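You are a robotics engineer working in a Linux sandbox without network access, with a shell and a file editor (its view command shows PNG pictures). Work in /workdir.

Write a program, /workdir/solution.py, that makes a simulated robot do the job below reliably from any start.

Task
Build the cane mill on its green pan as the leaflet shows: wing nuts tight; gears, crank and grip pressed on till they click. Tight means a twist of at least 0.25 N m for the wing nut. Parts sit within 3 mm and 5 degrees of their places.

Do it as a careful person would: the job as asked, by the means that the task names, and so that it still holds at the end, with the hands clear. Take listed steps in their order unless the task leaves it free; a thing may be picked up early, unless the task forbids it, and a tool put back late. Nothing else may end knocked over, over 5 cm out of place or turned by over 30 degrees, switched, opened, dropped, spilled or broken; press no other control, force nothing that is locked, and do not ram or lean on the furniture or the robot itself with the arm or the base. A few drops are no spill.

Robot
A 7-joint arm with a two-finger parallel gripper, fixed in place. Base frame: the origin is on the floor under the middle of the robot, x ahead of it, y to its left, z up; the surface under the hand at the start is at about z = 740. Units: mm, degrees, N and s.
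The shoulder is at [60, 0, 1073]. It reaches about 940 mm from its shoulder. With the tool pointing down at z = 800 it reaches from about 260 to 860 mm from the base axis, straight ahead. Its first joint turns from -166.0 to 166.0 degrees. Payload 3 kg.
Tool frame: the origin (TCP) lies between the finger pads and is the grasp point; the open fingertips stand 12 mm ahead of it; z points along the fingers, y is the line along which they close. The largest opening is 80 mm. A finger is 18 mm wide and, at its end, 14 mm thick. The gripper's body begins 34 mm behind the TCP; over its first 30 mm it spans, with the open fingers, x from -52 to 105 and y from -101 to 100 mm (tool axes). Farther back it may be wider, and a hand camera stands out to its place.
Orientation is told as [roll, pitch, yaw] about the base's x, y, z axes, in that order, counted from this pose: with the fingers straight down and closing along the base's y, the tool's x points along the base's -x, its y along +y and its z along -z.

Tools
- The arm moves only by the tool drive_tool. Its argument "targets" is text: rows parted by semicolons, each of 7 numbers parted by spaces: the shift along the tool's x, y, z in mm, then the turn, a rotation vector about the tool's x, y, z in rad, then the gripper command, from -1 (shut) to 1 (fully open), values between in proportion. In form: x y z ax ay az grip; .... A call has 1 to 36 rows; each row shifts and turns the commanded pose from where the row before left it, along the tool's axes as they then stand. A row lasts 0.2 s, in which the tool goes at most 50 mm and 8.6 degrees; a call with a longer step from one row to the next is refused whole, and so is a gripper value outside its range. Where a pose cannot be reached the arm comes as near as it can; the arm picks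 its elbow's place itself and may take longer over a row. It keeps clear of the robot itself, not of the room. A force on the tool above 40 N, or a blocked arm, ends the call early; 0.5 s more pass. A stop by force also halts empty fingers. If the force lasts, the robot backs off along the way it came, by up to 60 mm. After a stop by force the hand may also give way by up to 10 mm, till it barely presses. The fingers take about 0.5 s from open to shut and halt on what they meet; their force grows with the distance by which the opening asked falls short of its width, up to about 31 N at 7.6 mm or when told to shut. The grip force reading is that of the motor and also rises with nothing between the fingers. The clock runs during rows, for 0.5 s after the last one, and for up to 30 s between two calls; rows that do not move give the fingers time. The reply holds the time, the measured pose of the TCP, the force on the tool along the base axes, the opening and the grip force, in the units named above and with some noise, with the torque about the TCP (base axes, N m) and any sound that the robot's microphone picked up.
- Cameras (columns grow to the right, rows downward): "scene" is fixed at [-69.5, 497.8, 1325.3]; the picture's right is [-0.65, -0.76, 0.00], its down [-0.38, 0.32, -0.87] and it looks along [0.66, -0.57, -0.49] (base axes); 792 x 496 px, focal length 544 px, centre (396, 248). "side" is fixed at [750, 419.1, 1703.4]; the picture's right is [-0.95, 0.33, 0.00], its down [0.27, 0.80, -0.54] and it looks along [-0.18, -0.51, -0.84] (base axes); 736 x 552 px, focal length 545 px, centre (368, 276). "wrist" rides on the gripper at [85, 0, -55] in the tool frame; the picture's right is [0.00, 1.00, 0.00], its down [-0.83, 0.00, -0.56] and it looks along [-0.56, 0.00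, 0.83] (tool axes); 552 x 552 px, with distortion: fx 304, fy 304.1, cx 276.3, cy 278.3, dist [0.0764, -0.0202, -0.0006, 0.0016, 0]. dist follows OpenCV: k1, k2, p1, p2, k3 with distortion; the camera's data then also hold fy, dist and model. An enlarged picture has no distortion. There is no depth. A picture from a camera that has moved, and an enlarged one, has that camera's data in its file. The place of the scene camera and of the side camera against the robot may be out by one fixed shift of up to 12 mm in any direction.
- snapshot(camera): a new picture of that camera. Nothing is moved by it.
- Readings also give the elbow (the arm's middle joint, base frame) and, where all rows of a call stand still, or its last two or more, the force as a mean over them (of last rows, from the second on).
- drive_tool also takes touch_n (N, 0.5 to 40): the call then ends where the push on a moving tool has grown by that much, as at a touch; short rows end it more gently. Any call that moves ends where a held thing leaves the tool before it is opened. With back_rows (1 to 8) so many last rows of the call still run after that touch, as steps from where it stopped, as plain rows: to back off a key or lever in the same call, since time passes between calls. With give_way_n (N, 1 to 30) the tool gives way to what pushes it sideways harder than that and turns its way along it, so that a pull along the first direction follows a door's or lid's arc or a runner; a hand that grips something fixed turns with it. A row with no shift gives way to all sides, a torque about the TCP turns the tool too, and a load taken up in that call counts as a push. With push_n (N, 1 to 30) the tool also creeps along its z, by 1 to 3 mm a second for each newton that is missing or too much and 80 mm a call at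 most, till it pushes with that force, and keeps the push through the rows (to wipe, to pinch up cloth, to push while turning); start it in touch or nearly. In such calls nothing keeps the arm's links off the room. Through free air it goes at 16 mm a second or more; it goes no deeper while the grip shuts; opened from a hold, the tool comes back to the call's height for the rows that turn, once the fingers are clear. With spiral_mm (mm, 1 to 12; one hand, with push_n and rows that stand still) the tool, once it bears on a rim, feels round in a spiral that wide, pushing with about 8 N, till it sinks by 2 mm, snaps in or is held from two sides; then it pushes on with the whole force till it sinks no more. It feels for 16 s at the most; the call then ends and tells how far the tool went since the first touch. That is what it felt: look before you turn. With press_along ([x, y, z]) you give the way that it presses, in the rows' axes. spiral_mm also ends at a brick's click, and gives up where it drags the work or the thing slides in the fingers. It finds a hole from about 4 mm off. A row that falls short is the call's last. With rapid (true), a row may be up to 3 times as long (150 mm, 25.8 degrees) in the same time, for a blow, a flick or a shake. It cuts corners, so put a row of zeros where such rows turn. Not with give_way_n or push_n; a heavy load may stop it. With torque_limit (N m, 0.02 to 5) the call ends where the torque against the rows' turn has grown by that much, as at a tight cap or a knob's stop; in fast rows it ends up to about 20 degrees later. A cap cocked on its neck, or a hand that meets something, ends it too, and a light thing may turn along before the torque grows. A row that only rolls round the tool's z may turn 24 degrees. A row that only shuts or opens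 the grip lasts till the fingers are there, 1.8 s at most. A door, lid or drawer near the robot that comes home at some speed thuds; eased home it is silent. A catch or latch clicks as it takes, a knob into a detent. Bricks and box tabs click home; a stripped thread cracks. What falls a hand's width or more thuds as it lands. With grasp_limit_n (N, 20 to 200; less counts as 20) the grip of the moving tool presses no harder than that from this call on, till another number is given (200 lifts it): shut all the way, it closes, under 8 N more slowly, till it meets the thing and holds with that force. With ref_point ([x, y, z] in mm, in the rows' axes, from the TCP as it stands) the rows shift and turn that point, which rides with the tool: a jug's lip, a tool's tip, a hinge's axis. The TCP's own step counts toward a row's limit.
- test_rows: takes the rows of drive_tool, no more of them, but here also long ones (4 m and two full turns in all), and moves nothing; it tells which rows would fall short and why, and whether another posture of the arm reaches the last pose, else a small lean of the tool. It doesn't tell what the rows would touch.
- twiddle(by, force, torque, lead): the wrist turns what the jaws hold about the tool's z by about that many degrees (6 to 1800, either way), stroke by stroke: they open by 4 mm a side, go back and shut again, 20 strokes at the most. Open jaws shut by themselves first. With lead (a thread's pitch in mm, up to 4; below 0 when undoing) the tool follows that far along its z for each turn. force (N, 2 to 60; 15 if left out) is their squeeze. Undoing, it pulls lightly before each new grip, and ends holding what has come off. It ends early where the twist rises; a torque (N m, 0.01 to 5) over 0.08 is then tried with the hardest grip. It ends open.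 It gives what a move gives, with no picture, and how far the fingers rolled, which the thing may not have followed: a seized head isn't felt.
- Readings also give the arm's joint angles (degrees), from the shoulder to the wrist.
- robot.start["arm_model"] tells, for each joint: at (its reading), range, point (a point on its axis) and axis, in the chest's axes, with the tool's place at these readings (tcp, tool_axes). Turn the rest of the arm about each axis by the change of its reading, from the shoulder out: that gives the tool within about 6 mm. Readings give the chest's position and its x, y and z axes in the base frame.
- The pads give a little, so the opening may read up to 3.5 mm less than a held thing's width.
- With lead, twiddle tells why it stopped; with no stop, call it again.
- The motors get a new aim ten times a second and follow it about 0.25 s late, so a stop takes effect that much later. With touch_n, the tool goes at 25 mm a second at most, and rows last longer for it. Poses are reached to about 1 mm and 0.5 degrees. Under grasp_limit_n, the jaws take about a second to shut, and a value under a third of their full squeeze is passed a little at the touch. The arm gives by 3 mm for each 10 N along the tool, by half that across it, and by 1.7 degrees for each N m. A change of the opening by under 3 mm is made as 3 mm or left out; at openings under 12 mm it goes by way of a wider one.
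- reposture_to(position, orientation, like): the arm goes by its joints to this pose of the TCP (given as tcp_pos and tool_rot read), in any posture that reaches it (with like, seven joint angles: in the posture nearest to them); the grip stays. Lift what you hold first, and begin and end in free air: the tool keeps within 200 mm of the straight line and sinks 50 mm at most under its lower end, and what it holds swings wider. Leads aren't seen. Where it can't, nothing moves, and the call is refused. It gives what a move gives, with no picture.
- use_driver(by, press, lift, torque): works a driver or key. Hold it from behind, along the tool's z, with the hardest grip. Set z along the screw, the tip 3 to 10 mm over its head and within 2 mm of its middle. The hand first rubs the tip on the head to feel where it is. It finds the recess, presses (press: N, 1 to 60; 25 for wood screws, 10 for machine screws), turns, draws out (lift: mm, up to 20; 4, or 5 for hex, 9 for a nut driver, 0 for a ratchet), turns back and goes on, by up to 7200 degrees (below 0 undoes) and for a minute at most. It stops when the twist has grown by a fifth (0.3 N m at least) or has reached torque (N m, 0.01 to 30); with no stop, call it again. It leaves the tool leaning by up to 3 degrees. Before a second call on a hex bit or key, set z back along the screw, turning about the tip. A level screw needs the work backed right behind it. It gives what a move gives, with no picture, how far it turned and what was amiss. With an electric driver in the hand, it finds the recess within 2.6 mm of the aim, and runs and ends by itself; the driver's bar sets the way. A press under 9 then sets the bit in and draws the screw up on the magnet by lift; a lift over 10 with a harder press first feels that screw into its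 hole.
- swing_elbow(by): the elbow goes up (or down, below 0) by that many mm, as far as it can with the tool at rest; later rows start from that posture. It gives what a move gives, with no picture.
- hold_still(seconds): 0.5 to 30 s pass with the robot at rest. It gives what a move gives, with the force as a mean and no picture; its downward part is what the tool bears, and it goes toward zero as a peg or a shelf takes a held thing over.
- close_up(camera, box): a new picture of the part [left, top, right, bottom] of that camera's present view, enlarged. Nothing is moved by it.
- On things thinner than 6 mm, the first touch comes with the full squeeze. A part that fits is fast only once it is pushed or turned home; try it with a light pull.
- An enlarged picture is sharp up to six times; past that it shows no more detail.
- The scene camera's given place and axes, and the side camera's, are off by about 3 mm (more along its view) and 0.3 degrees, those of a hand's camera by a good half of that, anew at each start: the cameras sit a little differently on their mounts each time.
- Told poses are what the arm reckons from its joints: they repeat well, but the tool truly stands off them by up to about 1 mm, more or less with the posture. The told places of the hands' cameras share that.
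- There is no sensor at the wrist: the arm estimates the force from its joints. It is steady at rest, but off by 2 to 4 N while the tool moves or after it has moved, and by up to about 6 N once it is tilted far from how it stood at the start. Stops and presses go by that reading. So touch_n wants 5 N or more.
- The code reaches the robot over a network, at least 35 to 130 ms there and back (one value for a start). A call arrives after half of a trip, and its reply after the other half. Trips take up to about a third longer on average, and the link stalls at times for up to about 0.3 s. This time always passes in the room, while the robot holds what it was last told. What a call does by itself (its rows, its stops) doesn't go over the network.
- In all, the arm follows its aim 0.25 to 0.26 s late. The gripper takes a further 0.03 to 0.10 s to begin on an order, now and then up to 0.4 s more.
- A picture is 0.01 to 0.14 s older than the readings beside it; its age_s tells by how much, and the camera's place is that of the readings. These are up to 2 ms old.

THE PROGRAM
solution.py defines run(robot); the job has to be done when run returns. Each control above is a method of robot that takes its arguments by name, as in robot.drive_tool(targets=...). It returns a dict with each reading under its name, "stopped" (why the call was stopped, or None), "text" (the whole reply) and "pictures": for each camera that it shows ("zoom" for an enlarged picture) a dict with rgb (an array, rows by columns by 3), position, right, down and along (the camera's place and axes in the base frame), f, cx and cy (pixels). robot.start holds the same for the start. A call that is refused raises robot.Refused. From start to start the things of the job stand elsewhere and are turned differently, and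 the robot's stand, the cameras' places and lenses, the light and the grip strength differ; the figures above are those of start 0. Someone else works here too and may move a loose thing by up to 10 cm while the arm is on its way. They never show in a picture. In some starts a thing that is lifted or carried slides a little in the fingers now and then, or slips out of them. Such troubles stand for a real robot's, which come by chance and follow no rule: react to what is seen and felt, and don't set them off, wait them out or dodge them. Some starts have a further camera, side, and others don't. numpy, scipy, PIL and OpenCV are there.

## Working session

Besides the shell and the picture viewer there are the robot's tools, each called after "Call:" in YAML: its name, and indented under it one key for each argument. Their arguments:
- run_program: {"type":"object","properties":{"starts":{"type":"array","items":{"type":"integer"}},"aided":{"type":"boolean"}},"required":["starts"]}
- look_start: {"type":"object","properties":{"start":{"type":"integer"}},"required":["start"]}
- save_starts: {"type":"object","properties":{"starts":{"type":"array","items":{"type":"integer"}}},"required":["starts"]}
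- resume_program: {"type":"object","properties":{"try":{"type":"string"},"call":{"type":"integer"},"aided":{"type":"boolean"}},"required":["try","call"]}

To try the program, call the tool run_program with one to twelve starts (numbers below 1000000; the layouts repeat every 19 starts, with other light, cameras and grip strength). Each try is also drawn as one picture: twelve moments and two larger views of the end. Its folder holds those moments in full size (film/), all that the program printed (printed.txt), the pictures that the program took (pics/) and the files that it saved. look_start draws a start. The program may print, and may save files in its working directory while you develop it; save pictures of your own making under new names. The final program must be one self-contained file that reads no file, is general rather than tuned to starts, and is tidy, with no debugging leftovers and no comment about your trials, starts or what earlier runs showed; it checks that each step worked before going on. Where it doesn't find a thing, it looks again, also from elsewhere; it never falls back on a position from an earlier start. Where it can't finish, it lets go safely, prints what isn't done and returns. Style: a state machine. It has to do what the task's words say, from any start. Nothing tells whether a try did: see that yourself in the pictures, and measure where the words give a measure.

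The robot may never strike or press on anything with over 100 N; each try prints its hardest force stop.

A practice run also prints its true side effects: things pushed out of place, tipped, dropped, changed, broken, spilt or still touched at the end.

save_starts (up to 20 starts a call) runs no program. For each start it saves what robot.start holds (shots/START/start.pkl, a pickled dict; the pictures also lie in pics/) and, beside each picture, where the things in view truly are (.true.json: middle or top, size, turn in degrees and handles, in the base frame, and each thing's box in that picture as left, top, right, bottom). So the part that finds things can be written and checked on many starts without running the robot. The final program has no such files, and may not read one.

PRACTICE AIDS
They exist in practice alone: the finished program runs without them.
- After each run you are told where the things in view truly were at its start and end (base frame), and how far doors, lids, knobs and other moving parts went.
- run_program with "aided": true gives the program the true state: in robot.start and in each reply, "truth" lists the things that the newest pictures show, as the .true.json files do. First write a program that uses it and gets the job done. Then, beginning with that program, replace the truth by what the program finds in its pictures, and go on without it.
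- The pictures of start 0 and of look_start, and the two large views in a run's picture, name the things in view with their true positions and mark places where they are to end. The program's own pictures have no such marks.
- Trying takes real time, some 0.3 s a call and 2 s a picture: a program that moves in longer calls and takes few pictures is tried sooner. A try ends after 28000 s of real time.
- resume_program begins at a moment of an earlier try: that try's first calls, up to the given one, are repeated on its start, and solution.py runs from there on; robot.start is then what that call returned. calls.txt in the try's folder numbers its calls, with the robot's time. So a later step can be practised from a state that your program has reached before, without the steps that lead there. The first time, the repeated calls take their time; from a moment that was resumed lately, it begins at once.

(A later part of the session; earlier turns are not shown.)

```bash
cd /workdir && wc -l src/*.py && cat build.sh && cat src/10_geometry.py src/15_hand.py
```

```text
  216 src/10_geometry.py
   64 src/15_hand.py
  164 src/20_parts.py
  159 src/30_vision.py
  125 src/35_finding.py
  144 src/40_arm.py
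   55 src/50_scene.py
  270 src/60_planning.py
  151 src/70_eyes.py
 1348 total
#!/bin/bash
# usage: build.sh [extra file]  -> solution.py
cd /workdir; cat src/*.py $@ > solution.py; python3 -m py_compile solution.py
"""Builds the small cane mill on its green pan, in the order of the leaflet.

Poses are 4 x 4 matrices; units are mm, degrees, N and s.
"""
import collections
import functools
import itertools
import math

import cv2
import numpy as np
from scipy.spatial import cKDTree
from scipy.spatial.transform import Rotation

TABLE_Z = 740.0
X, Y, Z = np.eye(3)


# ---------------------------------------------------------------- poses

def pose(rot=None, at=(0, 0, 0)):
    T = np.eye(4)
    if rot is not None:
        T[:3, :3] = rot
    T[:3, 3] = at
    return T


def shift(x, y, z):
    return pose(at=(x, y, z))


def turn(axis, degrees):
    return pose(Rotation.from_rotvec(np.asarray(axis) * math.radians(degrees)).as_matrix())


def screw(v):
    """Pose from a shift (mm) and a rotation vector (rad)."""
    return pose(Rotation.from_rotvec(v[3:]).as_matrix(), v[:3])


def unscrew(T):
    return np.r_[T[:3, 3], Rotation.from_matrix(T[:3, :3]).as_rotvec()]


def inverse(T):
    return pose(T[:3, :3].T, -T[:3, :3].T @ T[:3, 3])


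def carry(T, points):
    return np.asarray(points) @ T[:3, :3].T + T[:3, 3]


def unit(v):
    v = np.asarray(v, float)
    return v / np.maximum(np.linalg.norm(v, axis=-1, keepdims=True), 1e-9)


def heading(v):
    return math.degrees(math.atan2(v[1], v[0]))


def wrap(degrees, period=360.0):
    return (degrees + period / 2) % period - period / 2


def angle(a, b):
    return math.degrees(math.acos(np.clip(unit(a) @ unit(b), -1, 1)))


def raised(T, dz):
    return shift(0, 0, dz) @ T


def about(point, T):
    """The turn T, made about a point instead of the origin."""
    return pose(at=point) @ T @ pose(at=-np.asarray(point))


def swing(a, b):
    """The least turn that takes direction a to direction b."""
    return turn(unit(np.cross(a, b)), angle(a, b))


def gap(A, B):
    """Distance and angle between two poses."""
    v = unscrew(inverse(A) @ B)
    return np.linalg.norm(v[:3]), math.degrees(np.linalg.norm(v[3:]))


# ---------------------------------------------------------------- shapes

TABLE, RED, PALE, GREEN, BRASS, GREY, OTHER = range(7)


def circle(r, z, x=0.0, y=0.0, n=32):
    a = np.arange(n) * 2 * np.pi / n
    return np.column_stack([x + r * np.cos(a), y + r * np.sin(a), np.full(n, float(z))])


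class Solid:
    """A convex body stretched over rings of corners that run anticlockwise."""

    def __init__(self, colour, rings, place=np.eye(4), outline=True):
        self.colour, self.outline = colour, outline
        self.rings = v = carry(place, np.array(rings, float))
        w = np.roll(v, -1, 1)
        sides = unit(np.cross(w[:-1] + w[1:] - v[:-1] - v[1:], v[1:] + w[1:] - v[:-1] - w[:-1]))
        cap = np.broadcast_to(place[:3, 2], (1,) + v.shape[1:])
        faces = np.concatenate([-cap, sides, cap])
        rims = np.stack([v, w, faces[:-1], faces[1:]], 2)
        seams = np.stack([v[:-1], v[1:], np.roll(sides, 1, 1), sides], 2)
        self.edges = np.concatenate([rims.reshape(-1, 4, 3), seams.reshape(-1, 4, 3)])
        self.normals = np.vstack([sides.reshape(-1, 3), -cap[0, :1], cap[0, :1]])
        self.corners = v.reshape(-1, 3)
        self.offsets = (self.corners @ self.normals.T).max(0)

    def distance(self, points):
        return (points @ self.normals.T - self.offsets).max(-1)

    def skin(self, spacing):
        """Points spread over the surface."""
        v, middle = self.rings, self.rings.mean(1, keepdims=True)
        rings = [middle[0] + 0 * v[0], *v, middle[-1] + 0 * v[-1]]
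        points = []
        for a, b in zip(rings[:-1], rings[1:]):
            for t in np.linspace(0, 1, int(np.linalg.norm(b - a, axis=1).max() / spacing) + 2):
                ring = a + t * (b - a)
                step = np.roll(ring, -1, 0) - ring
                s = np.linspace(0, 1, int(np.linalg.norm(step, axis=1).max() / spacing) + 2)
                points.append((ring + s[:, None, None] * step).reshape(-1, 3))
        points = np.vstack(points)
        return points[np.unique(np.round(points / (0.7 * spacing)), axis=0, return_index=True)[1]]


def lathe(colour, profile, x=0.0, y=0.0, n=32, **more):
    return Solid(colour, [circle(r, z, x, y, n) for r, z in profile], **more)


def prism(colour, polygon, z0, z1, **more):
    return Solid(colour, [[(x, y, z) for x, y in polygon] for z in (z0, z1)], **more)


def block(colour, x0, x1, y0, y1, z0, z1, **more):
    return prism(colour, [(x0, y0), (x1, y0), (x1, y1), (x0, y1)], z0, z1, **more)


def rim(r, z, x=0.0, y=0.0, facing=1.0):
    """The edge of a hole or a mark on a level face."""
    v = circle(r, z, x, y)
    normal = np.broadcast_to(facing * Z, v.shape)
    return np.stack([v, np.roll(v, -1, 0), normal, normal], 1)


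class Shape:
    """A rigid thing made of convex solids, with the edges that a picture can show of it."""

    def __init__(self, solids, rims=(), spacing=2.0):
        self.solids = solids
        self.normals = np.vstack([s.normals for s in solids]).astype(np.float32)
        self.offsets = np.concatenate([s.offsets for s in solids]).astype(np.float32)
        self.starts = np.cumsum([0] + [len(s.offsets) for s in solids[:-1]])
        self.corners = np.vstack([s.corners for s in solids])
        low, high = self.corners.min(0), self.corners.max(0)
        self.middle = (low + high) / 2
        self.radius = np.linalg.norm(self.corners - self.middle, axis=1).max()
        found = [self._sample(s.edges, spacing, s) for s in solids if s.outline]
        found += [self._sample(r, spacing, None) for r in rims]
        if found:
            self.points, self.tangents, self.left, self.right, self.sharp = (
                np.concatenate(column) for column in zip(*found))
        self._skins = {}

    def _sample(self, edges, spacing, solid):
        count = (np.linalg.norm(edges[:, 1] - edges[:, 0], axis=1) / spacing + 0.863).astype(int)
        count = np.maximum(count, 1)
        a, b, left, right = np.repeat(edges, count, 0).transpose(1, 0, 2)
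        t = np.concatenate([(np.arange(n) + 0.5) / n for n in count])
        points = a + t[:, None] * (b - a)
        keep = np.ones(len(points), bool)
        for other in self.solids:
            if solid is not None and other is not solid and other.colour == solid.colour:
                keep &= other.distance(points) > 0.05
        sharp = (np.sum(left * right, 1) < 0.75) | (solid is None)
        return points[keep], unit(b - a)[keep], left[keep], right[keep], sharp[keep]

    def skin(self, spacing):
        if spacing not in self._skins:
            self._skins[spacing] = np.vstack([s.skin(spacing) for s in self.solids])
        return self._skins[spacing]

    def distance(self, points):
        """Distance of points from the shape: never too large, below 0 inside."""
        planes = points.astype(np.float32) @ self.normals.T - self.offsets
        return np.maximum.reduceat(planes, self.starts, 1).min(1)

    def hides(self, points, eye):
        """Which of the points lie behind the shape, seen from the eye."""
        rays = eye - points
        t = np.clip(np.sum((self.middle - points) * rays, 1) / np.sum(rays * rays, 1), 0, 1)
        near = np.linalg.norm(points + t[:, None] * rays - self.middle, axis=1) < self.radius
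        hidden = np.zeros(len(points), bool)
        if near.any():
            a = points[near].astype(np.float32) @ self.normals.T - self.offsets + 0.25
            b = rays[near].astype(np.float32) @ self.normals.T
            t = -a / np.where(np.abs(b) < 1e-6, 1e-6, b)
            enter = np.maximum.reduceat(np.where(b <= -1e-6, t, 0), self.starts, 1)
            leave = np.minimum.reduceat(np.where(b > -1e-6, t, 1), self.starts, 1)
            hidden[near] = (np.maximum(enter, 0) < np.minimum(leave, 1)).any(1)
        return hidden

    def contour(self, eye):
        """Indices of the edge points that face the eye as a corner or an outline."""
        rays = unit(eye - self.points)
        left, right = np.sum(self.left * rays, 1), np.sum(self.right * rays, 1)
        return np.flatnonzero(np.where(self.sharp, np.maximum(left, right) > 0.03, left * right < 0))


# ---------------------------------------------------------------- the hand

POINTING_DOWN = np.diag([-1.0, 1.0, -1.0])
OPEN = 80.0
PAD_MIDDLE = 3.0

# Boxes (x0, x1, y0, y1, z0, z1) in the tool frame, mirrored in y; a finger's y counts from its pad.
BODY_BOXES = np.array([(-19, 19, -101, 101, -45, -34), (-22, 22, -103, 103, -90, -45),
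                       (-32, 32, -103, 103, -155, -88), (-55, -28, -18, 18, -130, -43),
                       (72, 109, -15, 15, -130, -47), (30, 80, -8, 8, -130, -65),
                       (-46, 46, -46, 46, -290, -105)], np.float32)
FINGER_BOXES = np.array([(-6.5, 6.5, 0, 15, 9, 12), (-9, 9, 0, 15, -6, 9.5), (-10, 10, 7, 21, -15, -6),
                         (-10.5, 10.5, 11, 27, -34, -15)], np.float32)


def tool_pose(at, yaw=0.0, pitch=0.0, roll=0.0):
    return pose(Rotation.from_euler("xyz", (roll, pitch, yaw), degrees=True).as_matrix() @ POINTING_DOWN, at)


def box_distance(points, boxes):
    """Distance of each point from the nearest box."""
    outside = np.maximum(np.maximum(boxes[:, ::2] - points[:, None], points[:, None] - boxes[:, 1::2]), 0)
    return np.sqrt(np.einsum("ijk,ijk->ij", outside, outside).min(1))


def hand_clearance(tools, widths, play, points, far=30.0):
    """Room (up to far) between the points and, at each tool pose, the hand's body and its fingers.

    The fingers move between the widths and an opening that is wider by play.
    """
    body, fingers = np.full((2, len(tools)), far)
    boxes = FINGER_BOXES + np.float32([0, 0, 0, play / 2, 0, 0])
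    points = points.astype(np.float32)
    for first in range(0, len(tools), 64):
        some = tools[first:first + 64].astype(np.float32)
        local = points @ some[:, :3, :3] - some[:, None, :3, 3] @ some[:, :3, :3]
        x, y, z = local[..., 0], np.abs(local[..., 1]), local[..., 2]
        i, j = np.nonzero((x > -55 - far) & (x < 109 + far) & (y < 103 + far) & (z < far - 34))
        np.minimum.at(body, first + i, box_distance(local[i, j], BODY_BOXES))
        i, j = np.nonzero((np.abs(x) < 11 + far) & (y < 67 + far) & (z > -34 - far) & (z < 12 + far))
        beside = np.column_stack([x[i, j], y[i, j] - widths[first + i] / 2, z[i, j]])
        np.minimum.at(fingers, first + i, box_distance(beside, boxes))
    return body, fingers


def hand_height(tools, openings):
    """Height of the lowest corner of the hand's body, and of its fingers, at each tool pose."""
    up = tools[:, 2, :3]

    def lowest(boxes, up):
        return np.minimum(up[:, None] * boxes[:, ::2], up[:, None] * boxes[:, 1::2]).sum(2).min(1)

    lower = np.column_stack([up[:, 0], -np.abs(up[:, 1]), up[:, 2]])
    return (tools[:, 2, 3] + lowest(BODY_BOXES, up),
            tools[:, 2, 3] + lowest(FINGER_BOXES, lower) + lower[:, 1] * openings / 2)


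@functools.lru_cache(None)
def finger_shape(opening):
    """The fingers, a little enlarged, as they hide things from the hand's camera."""
    boxes = FINGER_BOXES + (-1, 1, opening / 2 - 0.5, opening / 2 + 1, -1, 1)
    return Shape([block(OTHER, *box, place=turn(Z, side), outline=False) for box in boxes for side in (0, 180)])
```

```bash
cd /workdir && cat src/20_parts.py src/30_vision.py
```

```text
# ---------------------------------------------------------------- the things on the table

TEETH = 11
BUSHING_X, STUD_X, RING_Y, PIN_X = 56.0, 125.0, -71.0, 112.0


def base_shape(walls):
    """The mill's base; without its walls only the crisp edges are left."""
    plain = dict(outline=walls)
    solids = [block(GREEN, -155, 155, -46, 46, 29, 40, outline=False),
              block(RED, -169.5, 169.5, -99.5, 54.8, 0, 29, **plain),
              block(GREEN, -155, 155, 42.5, 46, 29, 49, **plain),
              lathe(GREEN, [(27, 30), (27, 42)], y=RING_Y)]
    for side in (-1, 1):
        solids += [block(GREEN, *sorted((side * 151.5, side * 155)), -42.3, 42.3, 29, 49, **plain),
                   block(GREEN, *sorted((side * 12, side * 155)), -46, -42.5, 29, 49, **plain),
                   lathe(GREY, [(5, 40), (5, 174), (4, 176)], side * STUD_X, n=24)]
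    bushings = (-BUSHING_X, 0, BUSHING_X)
    solids += [lathe(BRASS, [(15, 40), (15, 54)], x) for x in bushings]
    screws = [rim(4, 30.8, x, -82) for x in (-150, -60, 60, 150)]
    return Shape(solids, [rim(8.1, 54, x) for x in bushings] + [rim(23.3, 42, y=RING_Y)] + screws)


def leaflet_shape():
    """The leaning card with its prop, and the reddest parts of its print."""
    lean = turn(X, 90 - 28)
    drawings = [[(-91, 40), (-13, 12), (9, 30), (-1, 62), (-71, 87)]]
    drawings += [[(x - 34, z + 8), (x + 20, z - 12), (x + 34, z), (x - 28, z + 18)]
                 for x in (-167, -83, 83, 167) for z in (112, 204)]
    return Shape([block(RED, 52.5, 198, 15.7, 80.4, 0, 0.4, place=lean),
                  block(GREY, -218, 218, 0, 306, -1.5, 0, place=lean),
                  prism(OTHER, [(8, 0), (160, 0), (140, 250)], -170, 170, place=turn(Z, 90) @ turn(X, 90), outline=False)]
                 + [prism(RED, corners, 0, 0.4, place=lean, outline=False) for corners in drawings], spacing=4)


def roller_shape(colour, radius, length):
    return Shape([lathe(colour, [(27, 13), (27, 91)]), lathe(GREY, [(4.3, 0), (6, 2.5), (6, 14)]),
                  lathe(GREY, [(radius, 90), (radius, length - 4), (radius - 2.4, length)])])


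def bridge_shape():
    holes = [(10.5, 0)] + [(r, side * x) for side in (-1, 1) for r, x in ((8.6, BUSHING_X), (7.3, STUD_X))]
    rings = [(14.5, 0), (12.5, -BUSHING_X), (12.5, BUSHING_X)]
    return Shape([block(RED, -149.9, 149.9, -22.9, 22.9, 0.2, 19.8)],
                 [rim(r, 20, x) for r, x in holes + rings] + [rim(r, 0, x, facing=-1) for r, x in holes])


def nut_shape():
    wing = [(9, 2.6), (17.4, 5.8), (24.3, 14.9), (21.8, 22.5), (15.3, 22.3), (9, 13.2)]
    wings = [prism(GREY, wing, -1.9, 1.9, place=turn(Z, side) @ turn(X, 90)) for side in (0, 180)]
    return Shape([lathe(GREY, [(10, 0), (10, 12.2)])] + wings, bore(5.3, 12.2), 1.0)


def gear_shape(colour, radius, height):
    tooth = [(21, -3.3), (27.6, -2.75), (31.5, -1), (31.5, 1), (27.6, 2.75), (21, 3.3)]
    teeth = [prism(colour, tooth, 0, 10, place=turn(Z, k * 360 / TEETH)) for k in range(TEETH)]
    return Shape([lathe(colour, [(22.6, 0), (22.6, 10)], n=44), lathe(colour, [(13, 9), (13, height)])] + teeth,
                 bore(radius, height), 1.5)


def crank_shape():
    return Shape([block(GREEN, 10, 121.5, -9, 9, 1.2, 11.2), lathe(GREEN, [(15, 0), (15, 22)]),
                  lathe(GREY, [(4, 10), (4, 40.5), (3, 42)], PIN_X, n=24)], bore(8.3, 22), 1.5)


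def grip_shape():
    return Shape([lathe(RED, [(13, 0), (13, 31)]), lathe(RED, [(13, 30.9), (14.9, 49.2), (9, 58)])],
                 [rim(6.1, 0, facing=-1)], 1.5)


def bore(radius, height):
    return [rim(radius, height), rim(radius, 0, facing=-1)]


class Kind:
    """A sort of thing: its shape, the ways it can lie, and where the fingers can take it.

    fold is the number of turns about z that leave it looking the same, 0 if it is round;
    a pinch is (x, z, width, directions of closing about z from y, reluctance);
    weight is (newtons, x, z of the centre of mass).
    """

    def __init__(self, name, count, shape, rests, fold, pinches=(), weight=(0.0, 0, 0), reversible=False):
        self.name, self.count, self.shape, self.fold, self.pinches = name, count, shape, fold, pinches
        self.weight, self.centre = weight[0], np.array([weight[1], 0.0, weight[2]])
        self.colour = shape.solids[0].colour
        self.rests = [self.laid(R) for R in rests]
        self.spins = [turn(Z, a) for a in np.arange(fold or 2 * TEETH) * 360 / (fold or 2 * TEETH)]
        self.flips = [np.eye(4)] + [about(shape.middle, turn(X, 180))] * reversible

    def laid(self, R):
        """The thing turned by R, with its middle over the origin and its lowest point at z = 0."""
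        middle = carry(R, self.shape.middle)
        return shift(-middle[0], -middle[1], -carry(R, self.shape.corners)[:, 2].min()) @ R

    def yaws(self, rest):
        """Turns about the vertical that cover all the looks of the thing as it lies."""
        if abs(rest[2, 2]) < 0.99:
            return np.arange(0, 360, 10)
        return np.arange(0, 360 / self.fold, 10) if self.fold else [0]

    def grasps(self):
        """Tool poses in the thing's frame at which only the pads touch it, their widths and reluctance."""
        skin, found = self.shape.skin(2.5), []
        leans = np.array([turn(Y, a) @ pose(POINTING_DOWN) @ shift(0, 0, -PAD_MIDDLE) for a in np.arange(0, 360, 7.5)])
        for x, z, width, directions, reluctance in self.pinches:
            free = None
            for direction in directions:
                tools = shift(x, 0, z) @ turn(Z, direction) @ leans
                if free is None or directions is not ALL_ROUND:
                    free = np.ones(len(tools), bool)
                    for back, wider in ((0, 2), (10, 8), (20, 8), (35, 8)):
                        body, fingers = hand_clearance(tools @ shift(0, 0, -back), np.full(len(tools), width + wider),
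                                                       0, skin, 4)
                        free &= (body > 2.5) & (fingers > 0.4)
                found += [(tool, width, reluctance) for tool in tools[free]]
        return tuple(np.array(column) for column in zip(*found))


UP, SIDE, DOWN = np.eye(4), turn(Y, 90), turn(X, 180)
ALL_ROUND = tuple(np.arange(2 * TEETH) * 180 / TEETH)
ACROSS, ALONG = (0, 180), (90, 270)


def round_pinches(width, heights, reluctance=0.0):
    return [(0, z, width, ALL_ROUND, reluctance + 0.2 * i) for i, z in enumerate(heights)]


def gear_kind(name, count, colour, radius, height):
    return Kind(name, count, gear_shape(colour, radius, height), [UP, DOWN, turn(Y, 133), SIDE], TEETH,
                round_pinches(26, (20, 22.5, 25)) + round_pinches(63, (7, 12), 2), (1.5, 0, 9))


BASE = Kind("base", 1, base_shape(True), [UP], 1)
BASE_EDGES = base_shape(False)
LEAFLET = Kind("leaflet", 1, leaflet_shape(), [UP], 1)
RACK = Kind("roller rack", 1, Shape([block(PALE, -120, 120, -30, 30, 0, 18.8)]), [UP], 2)
BOARD = Kind("peg board", 1, Shape([block(PALE, -60, 60, -20, 20, 0, 7.8)] + [
    lathe(OTHER, [(4.5, 7), (4.5, 28)], x, n=12, outline=False) for x in (-40, 40)]), [UP], 2)
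STRAINER = Kind("strainer", 1, Shape([lathe(GREY, [(21, 0), (21, 32)])], [rim(18, 32)], 1.5), [UP, SIDE, DOWN], 0,
                round_pinches(42, (25, 20, 16, 10)), (0.5, 0, 12))
DRIVE_ROLLER = Kind("drive roller", 1, roller_shape(PALE, 8, 165), [UP, SIDE], 0,
                    round_pinches(16, (140, 152, 124, 108)) + round_pinches(54, (80, 66, 52), 0.8), (2.5, 0, 68))
SIDE_ROLLER = Kind("side roller", 2, roller_shape(RED, 6, 140), [UP, SIDE], 0,
                   round_pinches(12, (126, 132, 116, 106)) + round_pinches(54, (80, 66, 52), 0.8), (2, 0, 60))
SLEEVE = Kind("sleeve", 2, Shape([lathe(GREEN, [(11, 0), (11, 96)])], bore(7.5, 96), 1.5), [UP, SIDE], 0,
              round_pinches(22, (92, 84, 66, 48)) + round_pinches(22, (4, 12, 30)), (0.5, 0, 48), reversible=True)
BRIDGE = Kind("bridge", 1, bridge_shape(), [UP, DOWN, turn(X, 90), turn(X, -90)], 2,
              [(x, z, 46, ACROSS, abs(x) / 40 + abs(z - 12) / 10) for x in (-80, -34, -20, 0, 20, 34, 80) for z in (12, 15, 8)],
              (1.8, 0, 10))
NUT = Kind("wing nut", 2, nut_shape(), [UP, turn(X, 116), turn(X, -116), DOWN], 2,
           [(0, z, 20, ACROSS, z - 10.5) for z in (10.5, 12.5, 6)] + [(0, 15, 48, ALONG, 3)], (0.3, 0, 8))
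BRASS_GEAR = gear_kind("brass gear", 1, BRASS, 8.3, 28)
STEEL_GEAR = gear_kind("steel gear", 2, GREY, 6.3, 25)
CRANK = Kind("crank", 1, crank_shape(), [UP, turn(Y, 3) @ turn(X, 90), turn(Y, 3) @ turn(X, -90)], 1,
             [(0, 12, 30, ACROSS, 0), (0, 15, 30, ACROSS, 0.3), (45, 10.5, 18, ACROSS, 1.5)]
             + [(PIN_X, z, 8, ALONG, 0.6) for z in (27, 33)] + [(0, z, 30, ALONG, 1) for z in (22, 25)], (1.5, 48, 9))
GRIP = Kind("grip", 1, grip_shape(), [UP, turn(Y, 88), DOWN], 0,
            round_pinches(29.5, (49,)) + round_pinches(26, (24, 14), 0.3), (0.3, 0, 31))
KINDS = [BASE, LEAFLET, BRIDGE, RACK, DRIVE_ROLLER, SIDE_ROLLER, CRANK, BOARD, SLEEVE,
         BRASS_GEAR, STEEL_GEAR, GRIP, STRAINER, NUT]


# ---------------------------------------------------------------- pictures

class Picture:
    """An undistorted picture with its camera's pose as told by the robot."""

    def __init__(self, data, tool=None, opening=None, correction=None):
        axes = Rotation.from_matrix(np.column_stack([data["right"], data["down"], data["along"]]))
        self.told = pose(axes.as_matrix(), data["position"])
        self.camera = self.told if correction is None else self.told @ correction
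        self.f, self.centre = data["f"], np.array([data["cx"], data["cy"]]) - 0.5
        self.tool, self.opening = tool, opening
        self.rgb = np.ascontiguousarray(data["rgb"])
        self.size = np.array(self.rgb.shape[1::-1])
        self._tones = None

    @property
    def eye(self):
        return self.camera[:3, 3]

    @property
    def tones(self):
        """Brightness and two colour differences of each pixel."""
        if self._tones is None:
            r, g, b = cv2.GaussianBlur(self.rgb.astype(np.float32), (0, 0), 0.9).transpose(2, 0, 1)
            self._tones = np.dstack([(r + 2 * g + b) / 4, r - g, b - g])
        return self._tones

    def project(self, points):
        local = (np.asarray(points) - self.eye) @ self.camera[:3, :3]
        return self.centre + self.f * local[..., :2] / np.maximum(local[..., 2:], 5.0)

    def shows(self, pixels, margin=0):
        return np.all((pixels >= margin) & (pixels <= self.size - 1 - margin), -1)

    def ground(self, pixels, z):
        """Where the rays through these pixels meet the level z."""
        flat = (np.asarray(pixels, float) - self.centre) / self.f
        rays = flat @ self.camera[:3, :2].T + self.camera[:3, 2]
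        return self.eye + rays * ((z - self.eye[2]) / np.minimum(rays[..., 2:], -1e-3))

    def silhouette(self, shape, T, colour=None):
        mask = np.zeros(self.rgb.shape[:2], np.uint8)
        for solid in shape.solids:
            if colour is None or solid.colour == colour:
                pixels = np.clip(self.project(carry(T, solid.corners)), -4000, 4000)
                cv2.fillConvexPoly(mask, cv2.convexHull((pixels * 8).astype(np.int32)), 1, shift=3)
        return mask


# ---------------------------------------------------------------- fitting shapes to edges

EDGE_WEIGHTS = np.array([1.0, 1.5, 1.5], np.float32)
EDGE_FLOOR = 0.009


class Trace:
    """The visible edge points of a shape in one picture, and the picture's edges beside them."""

    def __init__(self, picture, shape, T, reach, hiders=(), most=400):
        self.picture = picture
        eye = carry(inverse(T), picture.eye)
        index = shape.contour(eye)
        pixels = picture.project(carry(T, shape.points[index]))
        index = index[picture.shows(pixels, 4)]
        if len(index) > 2 * most:
            index = index[np.linspace(0, len(index) - 1, 2 * most).astype(int)]
        index = index[~shape.hides(shape.points[index], eye)]
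        self.unhidden = len(index)
        for other, place in hiders:
            back = inverse(place)
            index = index[~other.hides(carry(back @ T, shape.points[index]), carry(back, picture.eye))]
        world = carry(T, shape.points[index])
        pixels = picture.project(world)
        along = picture.project(world + shape.tangents[index] @ T[:3, :3].T) - pixels
        scale = picture.f / np.maximum((world - picture.eye) @ picture.camera[:3, 2], 5.0)
        keep = np.linalg.norm(along, axis=1) > 0.15 * scale
        self.index, self.pixels, self.scale = index[keep], pixels[keep], scale[keep]
        self.points = shape.points[self.index]
        along = unit(along[keep])
        self.across = along[:, ::-1] * (1, -1)
        self.found, self.strength = np.zeros((2, len(self.index), 3))
        if len(self.index):
            self._search(along, reach)

    def _search(self, along, reach):
        """Finds the three clearest edges across each point, as offsets in pixels."""
        half = int(np.clip(reach * np.median(self.scale), 3, 60)) + 2
        steps = np.arange(-half, half + 1)
        profile = 0
        for side in (-1.5, 0, 1.5):
            grid = (self.pixels + side * along)[:, None] + steps[:, None] * self.across[:, None]
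            profile = profile + cv2.remap(self.picture.tones, grid.astype(np.float32), None,
                                          cv2.INTER_LINEAR, borderMode=cv2.BORDER_REPLICATE)
        slope = np.linalg.norm((profile[:, 2:] - profile[:, :-2]) * EDGE_WEIGHTS, axis=2) / 6
        before, here, after = slope[:, :-2], slope[:, 1:-1], slope[:, 2:]
        contrast = here / (profile[:, 2:-2, 0] / 3 + 30)
        grain = 1.5 * np.percentile(slope, 25, axis=1, keepdims=True)
        peaks = np.where((here > before) & (here >= after) & (here > grain) & (contrast > EDGE_FLOOR), contrast, 0)
        offsets = steps[2:-2] + (before - after) / np.minimum(2 * (before - 2 * here + after), -1e-9)
        best = np.argsort(-peaks, 1)[:, :3]
        self.found = np.take_along_axis(offsets, best, 1)
        self.strength = np.minimum(np.take_along_axis(peaks, best, 1) / (4 * EDGE_FLOOR), 1)

    def offsets(self, pixels):
        return np.sum((pixels - self.pixels) * self.across, -1)

    def misfit(self, T, width):
        """Distance (mm) of each point from the edge that suits it best, and that edge's weight."""
        error = (self.offsets(self.picture.project(carry(T, self.points)))[:, None] - self.found)
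        error = error / self.scale[:, None]
        width = np.maximum(width, 0.6 / self.scale)[:, None]
        weight = self.strength / (1 + (error / width) ** 2) ** 2
        rows, best = np.arange(len(error)), weight.argmax(1)
        return error[rows, best], weight[rows, best]

    def gradient(self, T):
        """How each misfit changes with a shift of its point, in the base frame."""
        rays = carry(T, self.points) - self.picture.eye
        axes = self.picture.camera[:3, :3]
        across = self.across @ axes[:, :2].T
        return across - np.outer(np.sum(across * rays, 1) / (rays @ axes[:, 2]), axes[:, 2])


ON_TABLE = (1e3, 1e3, 0.5, 0.3, 0.3, 1e3)
FREE = (1e3, 1e3, 1e3, 1e3, 1e3, 1e3)


def fit(shape, T, pictures, slack=ON_TABLE, reaches=(6, 3, 1.5), hiders=lambda picture: (), axes=np.eye(3)):
    """Pose of a shape that lays its edges on those of the pictures, and how well it does (0 to 1).

    slack tells how far (mm, degrees) the pose is expected to lie from T, along and about the axes.
    """
    start, traces = T, []
    spread = np.minimum(slack, (60, 60, 60, 60, 60, 60)) * np.repeat([1, math.pi / 180], 3)
    prior = np.kron(np.eye(2), axes.T) / spread[:, None]
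    for reach in reaches:
        traces = [Trace(p, shape, T, reach, hiders(p)) for p in pictures]
        traces = [t for t in traces if len(t.index)]
        if not traces:
            return T, 0.0
        for width in reach * np.array([0.7, 0.5, 0.35, 0.25, 0.2]):
            middle = carry(T, shape.middle)
            drift = np.r_[middle - carry(start, shape.middle), unscrew(T @ inverse(start))[3:]]
            H, g = prior.T @ prior, prior.T @ prior @ drift
            for trace in traces:
                error, weight = trace.misfit(T, width)
                push = trace.gradient(T)
                J = np.hstack([push, np.cross(carry(T, trace.points) - middle, push)])
                weight = weight * min(1.0, 100 / len(weight)) / (0.5 + width) ** 2
                H, g = H + J.T @ (J * weight[:, None]), g + J.T @ (error * weight)
            T = about(middle, screw(-np.linalg.solve(H, g))) @ T
    return T, agreement(traces, T)


def agreement(traces, T):
    weights = np.concatenate([t.misfit(T, 0.8)[1] for t in traces])
    return float(weights.sum() / (len(weights) + 10))
```

```bash
cd /workdir && cat src/35_finding.py src/40_arm.py src/50_scene.py
```

```text
# ---------------------------------------------------------------- telling things by their colour

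def chroma(rgb):
    """Logarithms of red over green, blue over green, and green."""
    r, g, b = np.log(cv2.GaussianBlur(rgb.astype(np.float32), (0, 0), 1.0) + 4).transpose(2, 0, 1)
    return r - g, b - g, g


def table_tint(picture, tint=(0.08, -0.2), spans=(0.14, 0.06)):
    """The colour of the table in this picture, sought near the given one."""
    a, b, _ = chroma(picture.rgb[::3, ::3])
    for span in spans:
        near = (np.abs(a - tint[0]) < 0.7 * span) & (np.abs(b - tint[1]) < span)
        if near.mean() > 0.1:
            tint = np.median(a[near]), np.median(b[near])
    return tint


def colours(picture, tint):
    """The material that each pixel shows. Steel mirrors the table, so fine detail counts as steel too."""
    tint = table_tint(picture, tint, (0.06,))
    a, b, light = chroma(picture.rgb)
    a, b = a - tint[0], b - tint[1]
    detail = np.abs(light - cv2.GaussianBlur(light, (0, 0), 2.5 * math.sqrt(picture.f / 320)))
    dark = light < np.percentile(light[::4, ::4], 80) - 1.1
    return np.select([a < -0.13, (a > 0.12) & (a > 0.03 - 0.7 * b), (a > 0.08) & (a > -0.42 * b) & (b < -0.13),
                      b < -0.33, (b > 0.07) | (detail > 0.06) | dark],
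                     [GREEN, RED, PALE, BRASS, GREY], TABLE).astype(np.uint8)


def grown(mask, pixels):
    size = 2 * int(round(pixels)) + 1
    return cv2.dilate(mask.astype(np.uint8), cv2.getStructuringElement(cv2.MORPH_ELLIPSE, (size, size))) > 0


class Sighting:
    """A picture sorted into materials, without what known things cover."""

    def __init__(self, picture, tint, known):
        self.picture = picture
        self.labels = colours(picture, tint)
        self.covered = np.zeros(self.labels.shape, bool)
        for shape, T in known:
            self.cover(shape, T)

    def cover(self, shape, T):
        distance = np.linalg.norm(carry(T, shape.middle) - self.picture.eye)
        margin = min(3.5 * self.picture.f / distance, self.picture.f / 80)
        self.covered |= grown(self.picture.silhouette(shape, T), margin)

    def table_outline(self):
        """Corners, in the picture, of the largest stretch of bare table."""
        bare = cv2.morphologyEx((self.labels == TABLE).astype(np.uint8), cv2.MORPH_OPEN, np.ones((9, 9), np.uint8))
        outlines = cv2.findContours(bare, cv2.RETR_EXTERNAL, cv2.CHAIN_APPROX_SIMPLE)[0]
        wide = [o for o in outlines if cv2.contourArea(o) > 0.15 * max(map(cv2.contourArea, outlines))]
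        return cv2.convexHull(np.vstack(wide)) if wide else None

    def patches(self, colour, within):
        """Pixels of each patch of this colour that no known thing explains, the largest first."""
        mask = (self.labels == colour) & ~self.covered & within
        if colour == GREY:
            mask &= ~grown(np.isin(self.labels, (RED, PALE, GREEN, BRASS)), 2)
        count, parts = cv2.connectedComponents(grown(mask, self.picture.f / 130).astype(np.uint8))
        found = []
        for index in range(1, count):
            pixels = np.argwhere((parts == index) & mask)[:, ::-1]
            distance = np.linalg.norm(self.picture.ground(pixels.mean(0), TABLE_Z) - self.picture.eye)
            if len(pixels) * (distance / self.picture.f) ** 2 > (70 if colour == GREY else 200):
                found.append(pixels)
        return sorted(found, key=len, reverse=True)

    def _votes(self, colour):
        """What each pixel says for a thing of this colour being over it, and against one ending beside it."""
        same = (self.labels == colour) & ~self.covered
        bare = (self.labels == TABLE) & ~self.covered
        return np.where(same, 1, np.where(bare, 0 if colour == GREY else -1, 0.2)).astype(np.float32), same

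    def match(self, kind, T):
        """How well the colours agree with the thing at T (1 at best)."""
        inside = self.picture.silhouette(kind.shape, T, kind.colour) > 0
        seen = inside & ~self.covered
        if seen.sum() < max(20, 0.3 * inside.sum()):
            return 0.0
        votes, same = self._votes(kind.colour)
        whole, width = self.picture.silhouette(kind.shape, T), math.sqrt(inside.sum()) / 12
        halo = grown(whole, 2 * width + 2) & ~grown(whole, width)
        return float(votes[seen].mean() - 0.6 * same[halo].sum() / (halo.sum() + 1))

    def guesses(self, kind, patch, floor):
        """Poses of the kind, lying at the height floor, that lay its colour over the patch."""
        picture, shape = self.picture, kind.shape
        distance = np.linalg.norm(picture.ground(patch.mean(0), floor) - picture.eye)
        shrink = min(1.0, distance / picture.f / max(shape.radius / 25, 1.5))
        pad = int(2.2 * shape.radius * picture.f / distance * shrink) + 4
        votes, same = (cv2.copyMakeBorder(cv2.resize(m.astype(np.float32), None, fx=shrink, fy=shrink,
                                                     interpolation=cv2.INTER_AREA), *[pad] * 4, cv2.BORDER_CONSTANT)
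                       for m in self._votes(kind.colour))
        solids = [s for s in shape.solids if s.colour == kind.colour]
        spots = np.round((patch + 0.5) * shrink - 0.5).astype(int) + pad
        low, high = spots.min(0) - pad // 5, spots.max(0) + pad // 5
        window = np.s_[max(low[1] - pad, 0):high[1] + pad + 1, max(low[0] - pad, 0):high[0] + pad + 1]
        corner = np.maximum(low - pad, 0)
        found = []
        for rest in kind.rests:
            anchor = carry(rest, solids[0].corners.mean(0))
            foot = picture.ground(patch.mean(0), floor + anchor[2])
            scored = []
            for yaw in kind.yaws(rest):
                T = pose(at=foot) @ turn(Z, yaw) @ pose(at=-anchor) @ rest
                inside = np.zeros((2 * pad + 1, 2 * pad + 1), np.uint8)
                for solid in solids:
                    pixels = (picture.project(carry(T, solid.corners)) - patch.mean(0)) * shrink + pad
                    cv2.fillConvexPoly(inside, cv2.convexHull((pixels * 8).astype(np.int32)), 1, shift=3)
                halo = grown(inside, 3) & ~grown(inside, 1)
                score = (cv2.matchTemplate(votes[window], inside / np.float32(inside.sum() + 1), cv2.TM_CCORR)
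                         - 0.6 * cv2.matchTemplate(same[window], halo / np.float32(halo.sum() + 1), cv2.TM_CCORR))
                _, best, _, where = cv2.minMaxLoc(score)
                moved = picture.ground((corner + where + 0.5) / shrink - 0.5, foot[2]) - foot
                scored.append((best, pose(at=moved) @ T))
            found += [s for i, s in enumerate(scored)
                      if s[0] >= max(scored[i - 1][0], scored[(i + 1) % len(scored)][0]) or kind.colour == GREY]
        found.sort(key=lambda s: -s[0])
        return [T for score, T in found[:8] if score > max(0.2, found[0][0] - 0.25)]


# ---------------------------------------------------------------- the arm

class Kinematics:
    """The arm's joints, worked for many poses at once."""

    def __init__(self, start):
        model = start["arm_model"]
        chest = pose(np.array(start["chest axes"], float).T, start["chest position"])
        self.rest = np.radians(model["at"])
        self.low, self.high = np.radians(model["range"]).T
        self.points = carry(chest, model["point"])
        self.axes = unit(np.array(model["axis"]) @ chest[:3, :3].T)
        self.tool = chest @ pose(np.array(model["tool_axes"]).T, model["tcp"])

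    def forward(self, q):
        """The points and axes of the joints, and the tool's pose."""
        R, p = np.tile(np.eye(3), (len(q), 1, 1)), np.zeros((len(q), 3))
        points, axes = [], []
        for point, axis, by in zip(self.points, self.axes, (q - self.rest).T):
            points.append(R @ point + p)
            axes.append(R @ axis)
            K = np.cross(np.eye(3), axis)
            R = R @ (np.eye(3) + np.sin(by)[:, None, None] * K + (1 - np.cos(by))[:, None, None] * (K @ K))
            p = points[-1] - R @ point
        T = np.tile(np.eye(4), (len(q), 1, 1))
        T[:, :3, :3], T[:, :3, 3] = R @ self.tool[:3, :3], R @ self.tool[:3, 3] + p
        return np.stack(points, 1), np.stack(axes, 1), T

    def _converge(self, goals, q, pull, rounds=40):
        """Joint angles near q for the goals, whether they reach them, and how freely the tool moves there."""
        q, lever = q.copy(), 200.0
        middle, half = (self.low + self.high)[:6] / 2, (self.high - self.low)[:6] / 2
        for i in range(rounds):
            points, axes, T = self.forward(q)
            pointing = T[:, :3, 2]
            error = np.hstack([goals[:, :3, 3] - T[:, :3, 3], lever * (goals[:, :3, 2] - pointing)])
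            J = np.concatenate([np.cross(axes, T[:, None, :3, 3] - points),
                                lever * np.cross(axes, pointing[:, None])], 2)[:, :6]
            normal = J @ J.transpose(0, 2, 1)
            drift = -0.4 * ((q[:, :6] - middle) / half) ** 9 - q[:, :6] * (0, 0, 0.3, 0, 0.05, 0)
            drift *= pull * (i < rounds - 10)
            left = error - np.einsum("nij,ni->nj", J, drift)
            damping = (20 + 0.1 * np.sum(error ** 2, 1))[:, None, None] * np.eye(6)
            step = drift + np.linalg.solve(normal + damping, J @ left[..., None])[..., 0]
            q[:, :6] = np.clip(q[:, :6] + np.clip(step, -0.3, 0.3), self.low[:6], self.high[:6])
        roll = np.arctan2(np.sum(goals[:, :3, 0] * T[:, :3, 1], 1), np.sum(goals[:, :3, 0] * T[:, :3, 0], 1))
        centre = (self.low[6] + self.high[6]) / 2
        q[:, 6] = centre + (q[:, 6] + roll - centre + np.pi) % (2 * np.pi) - np.pi
        return q, np.linalg.norm(error, axis=1) < 1.0, np.sqrt(np.abs(np.linalg.eigvalsh(normal)[:, 1]))

    def _strain(self, q, reached, freedom):
        """How awkward each posture is; infinite where it is of no use."""
        margin = np.degrees(np.minimum(q - self.low, self.high - q)).min(1)
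        strain = (np.abs(q[:, 2]) + 0.3 * np.abs(q[:, 4]) + np.maximum(0, 20 - margin) / 10
                  + np.maximum(0, 70 - freedom) / 25)
        return np.where(reached & (margin > 4) & (q[:, 3] > math.radians(31)), strain, np.inf)

    def solve(self, goals):
        """The easiest posture for each tool pose, and its strain."""
        goals = np.asarray(goals).reshape(-1, 4, 4)
        seeds = np.radians([[0, 20, 0, 105, 0, 55, 0], [-20, 20, 30, 105, 70, 60, 0], [20, 20, -30, 105, -70, 60, 0]])
        q = np.tile(seeds, (len(goals), 1))
        q[:, 0] += np.repeat(np.arctan2(goals[:, 1, 3], goals[:, 0, 3] - self.points[0, 0]), len(seeds))
        q, reached, freedom = self._converge(np.repeat(goals, len(seeds), 0), q, 1.0)
        strain = self._strain(q, reached, freedom).reshape(len(goals), -1)
        best = strain.argmin(1)
        return q[np.arange(len(goals)) * len(seeds) + best], strain.min(1)

    def follow(self, goals, q):
        """The postures that the arm passes into from q on a short straight way, and their strain."""
        after, reached, freedom = self._converge(np.asarray(goals).reshape(-1, 4, 4), q, 0.2, 24)
        return after, self._strain(after, reached & (np.abs(after - q).max(1) < 1.2), freedom)


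class Arm:
    """The robot's controls, worked in poses, and what it last read."""

    def __init__(self, robot):
        self.robot = robot
        self.kinematics = Kinematics(robot.start)
        self.correction = np.eye(4)
        self.asked = OPEN
        self._read(robot.start)
        self.lens = robot.start["pictures"]["wrist"]
        self.mount = inverse(self.tool) @ Picture(self.lens).told

    def _read(self, reply, aim=None):
        self.reply, self.stopped = reply, reply.get("stopped")
        self.tool = tool_pose(reply["tcp_pos"], *reply["tool_rot"][::-1])
        self.posture = np.radians(reply["joint angles"])
        self.opening = reply["grip_width"]
        self.force, self.torque = np.array(reply["contact_force"]), np.array(reply["ft_torque"])
        missed = aim is None or self.stopped or gap(aim, self.tool)[0] > 4 or gap(aim, self.tool)[1] > 2
        self.aim = self.tool if missed else aim
        return not missed

    def _drive(self, poses, **options):
        """Runs one row for each pose; tells whether the tool got to the last."""
        steps = [unscrew(inverse(a) @ b) for a, b in zip([self.aim] + poses[:-1], poses)]
        rows = "; ".join(" ".join(f"{v:.4f}" for v in (*step, self.asked / 40 - 1)) for step in steps)
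        return self._read(self.robot.drive_tool(targets=rows, **options), poses[-1])

    def line(self, goal, speed=150.0, **options):
        """Moves the tool straight to the goal (speed in mm/s); tells whether it got there."""
        distance, degrees = gap(self.aim, goal)
        count = int(max(distance / (0.2 * speed), degrees / 8)) + 1
        start, spin = self.aim, unscrew(inverse(self.aim) @ goal)[3:]
        poses = [pose((start @ screw(np.r_[0, 0, 0, t * spin]))[:3, :3], (1 - t) * start[:3, 3] + t * goal[:3, 3])
                 for t in np.arange(1, count + 1) / count]
        return all(self._drive(poses[i:i + 36], **options) for i in range(0, count, 36))

    def stay(self, rows=2, **options):
        return self._drive([self.aim] * rows, **options)

    def grip(self, opening):
        self.asked = float(np.clip(opening, 0, OPEN))
        self.stay(1)

    def repose(self, goal, posture):
        """Goes to the goal by the joints; tells whether it got there."""
        angles = Rotation.from_matrix(goal[:3, :3] @ POINTING_DOWN).as_euler("xyz", degrees=True)
        try:
            reply = self.robot.reposture_to(position=goal[:3, 3].tolist(), orientation=angles.tolist(),
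                                            like=np.degrees(posture).tolist())
        except self.robot.Refused:
            return False
        return self._read(reply, goal)

    def photo(self, points=None):
        """A picture from the hand's camera: all it sees, or enlarged around the points."""
        size = self.lens["rgb"].shape[0]
        corner, side = np.zeros(2), size
        if points is not None:
            local = carry(inverse(self.tool @ self.mount), points)
            flat = np.clip(local[:, :2] / np.maximum(local[:, 2:], 5), -1, 1)
            spread = np.sum(flat ** 2, 1, keepdims=True)
            flat *= 1 + self.lens["dist"][0] * spread + self.lens["dist"][1] * spread ** 2
            pixels = np.clip(flat * self.lens["f"] + (self.lens["cx"], self.lens["cy"]), 0, size)
            side = int(np.clip(np.ptp(pixels, axis=0).max() * 1.15 + 24, size / 6, size))
            corner = np.clip((pixels.min(0) + pixels.max(0) - side) / 2, 0, size - side)
        reply = self.robot.close_up(camera="wrist", box=[int(v) for v in (*corner, *(corner + side))])
        return Picture(reply["pictures"]["zoom"], self.tool, self.opening, self.correction)


# ---------------------------------------------------------------- what stands where

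class Thing:
    def __init__(self, kind, T):
        self.kind, self.shape, self.pose = kind, kind.shape, T
        self.fitted = kind is BASE

    @property
    def middle(self):
        return carry(self.pose, self.shape.middle)

    @property
    def corners(self):
        return carry(self.pose, self.shape.corners)


class Scene:
    """The things found so far, the table they stand on, and the one in the hand."""

    def __init__(self):
        self.things, self.held, self.in_hand = [], None, None
        self.floor, self.table = TABLE_Z, np.zeros((0, 1, 2), np.float32)

    def of(self, kind):
        return [t for t in self.things if t.kind is kind]

    def loose(self, kind):
        return [t for t in self.of(kind) if not t.fitted]

    def missing(self):
        return [kind for kind in KINDS if len(self.of(kind)) < kind.count]

    @property
    def mill(self):
        return self.of(BASE)[0].pose

    def cloud(self, skip, fine=True):
        """Points on everything but the skipped thing and the one in the hand."""
        spacing = {True: 4, False: 12}[fine]
        skins = [carry(t.pose, t.shape.skin(max(spacing, t.shape.radius // 25)))
                 for t in self.things if t is not skip and t is not self.held]
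        points = np.vstack(skins + [np.zeros((0, 3))])
        return points[points[:, 2] > self.floor + 3]

    def in_the_way(self, picture, skip=None):
        """The shapes that may hide something in the picture."""
        shapes = [(t.shape, t.pose) for t in self.things if t is not skip
                  and (t.middle - picture.eye) @ picture.camera[:3, 2] > 0]
        return shapes + [(finger_shape(round(picture.opening)), picture.tool)]

    def on_table(self, point):
        """How far inside the table's edge the point is."""
        return cv2.pointPolygonTest(self.table, (float(point[0]), float(point[1])), True)
```

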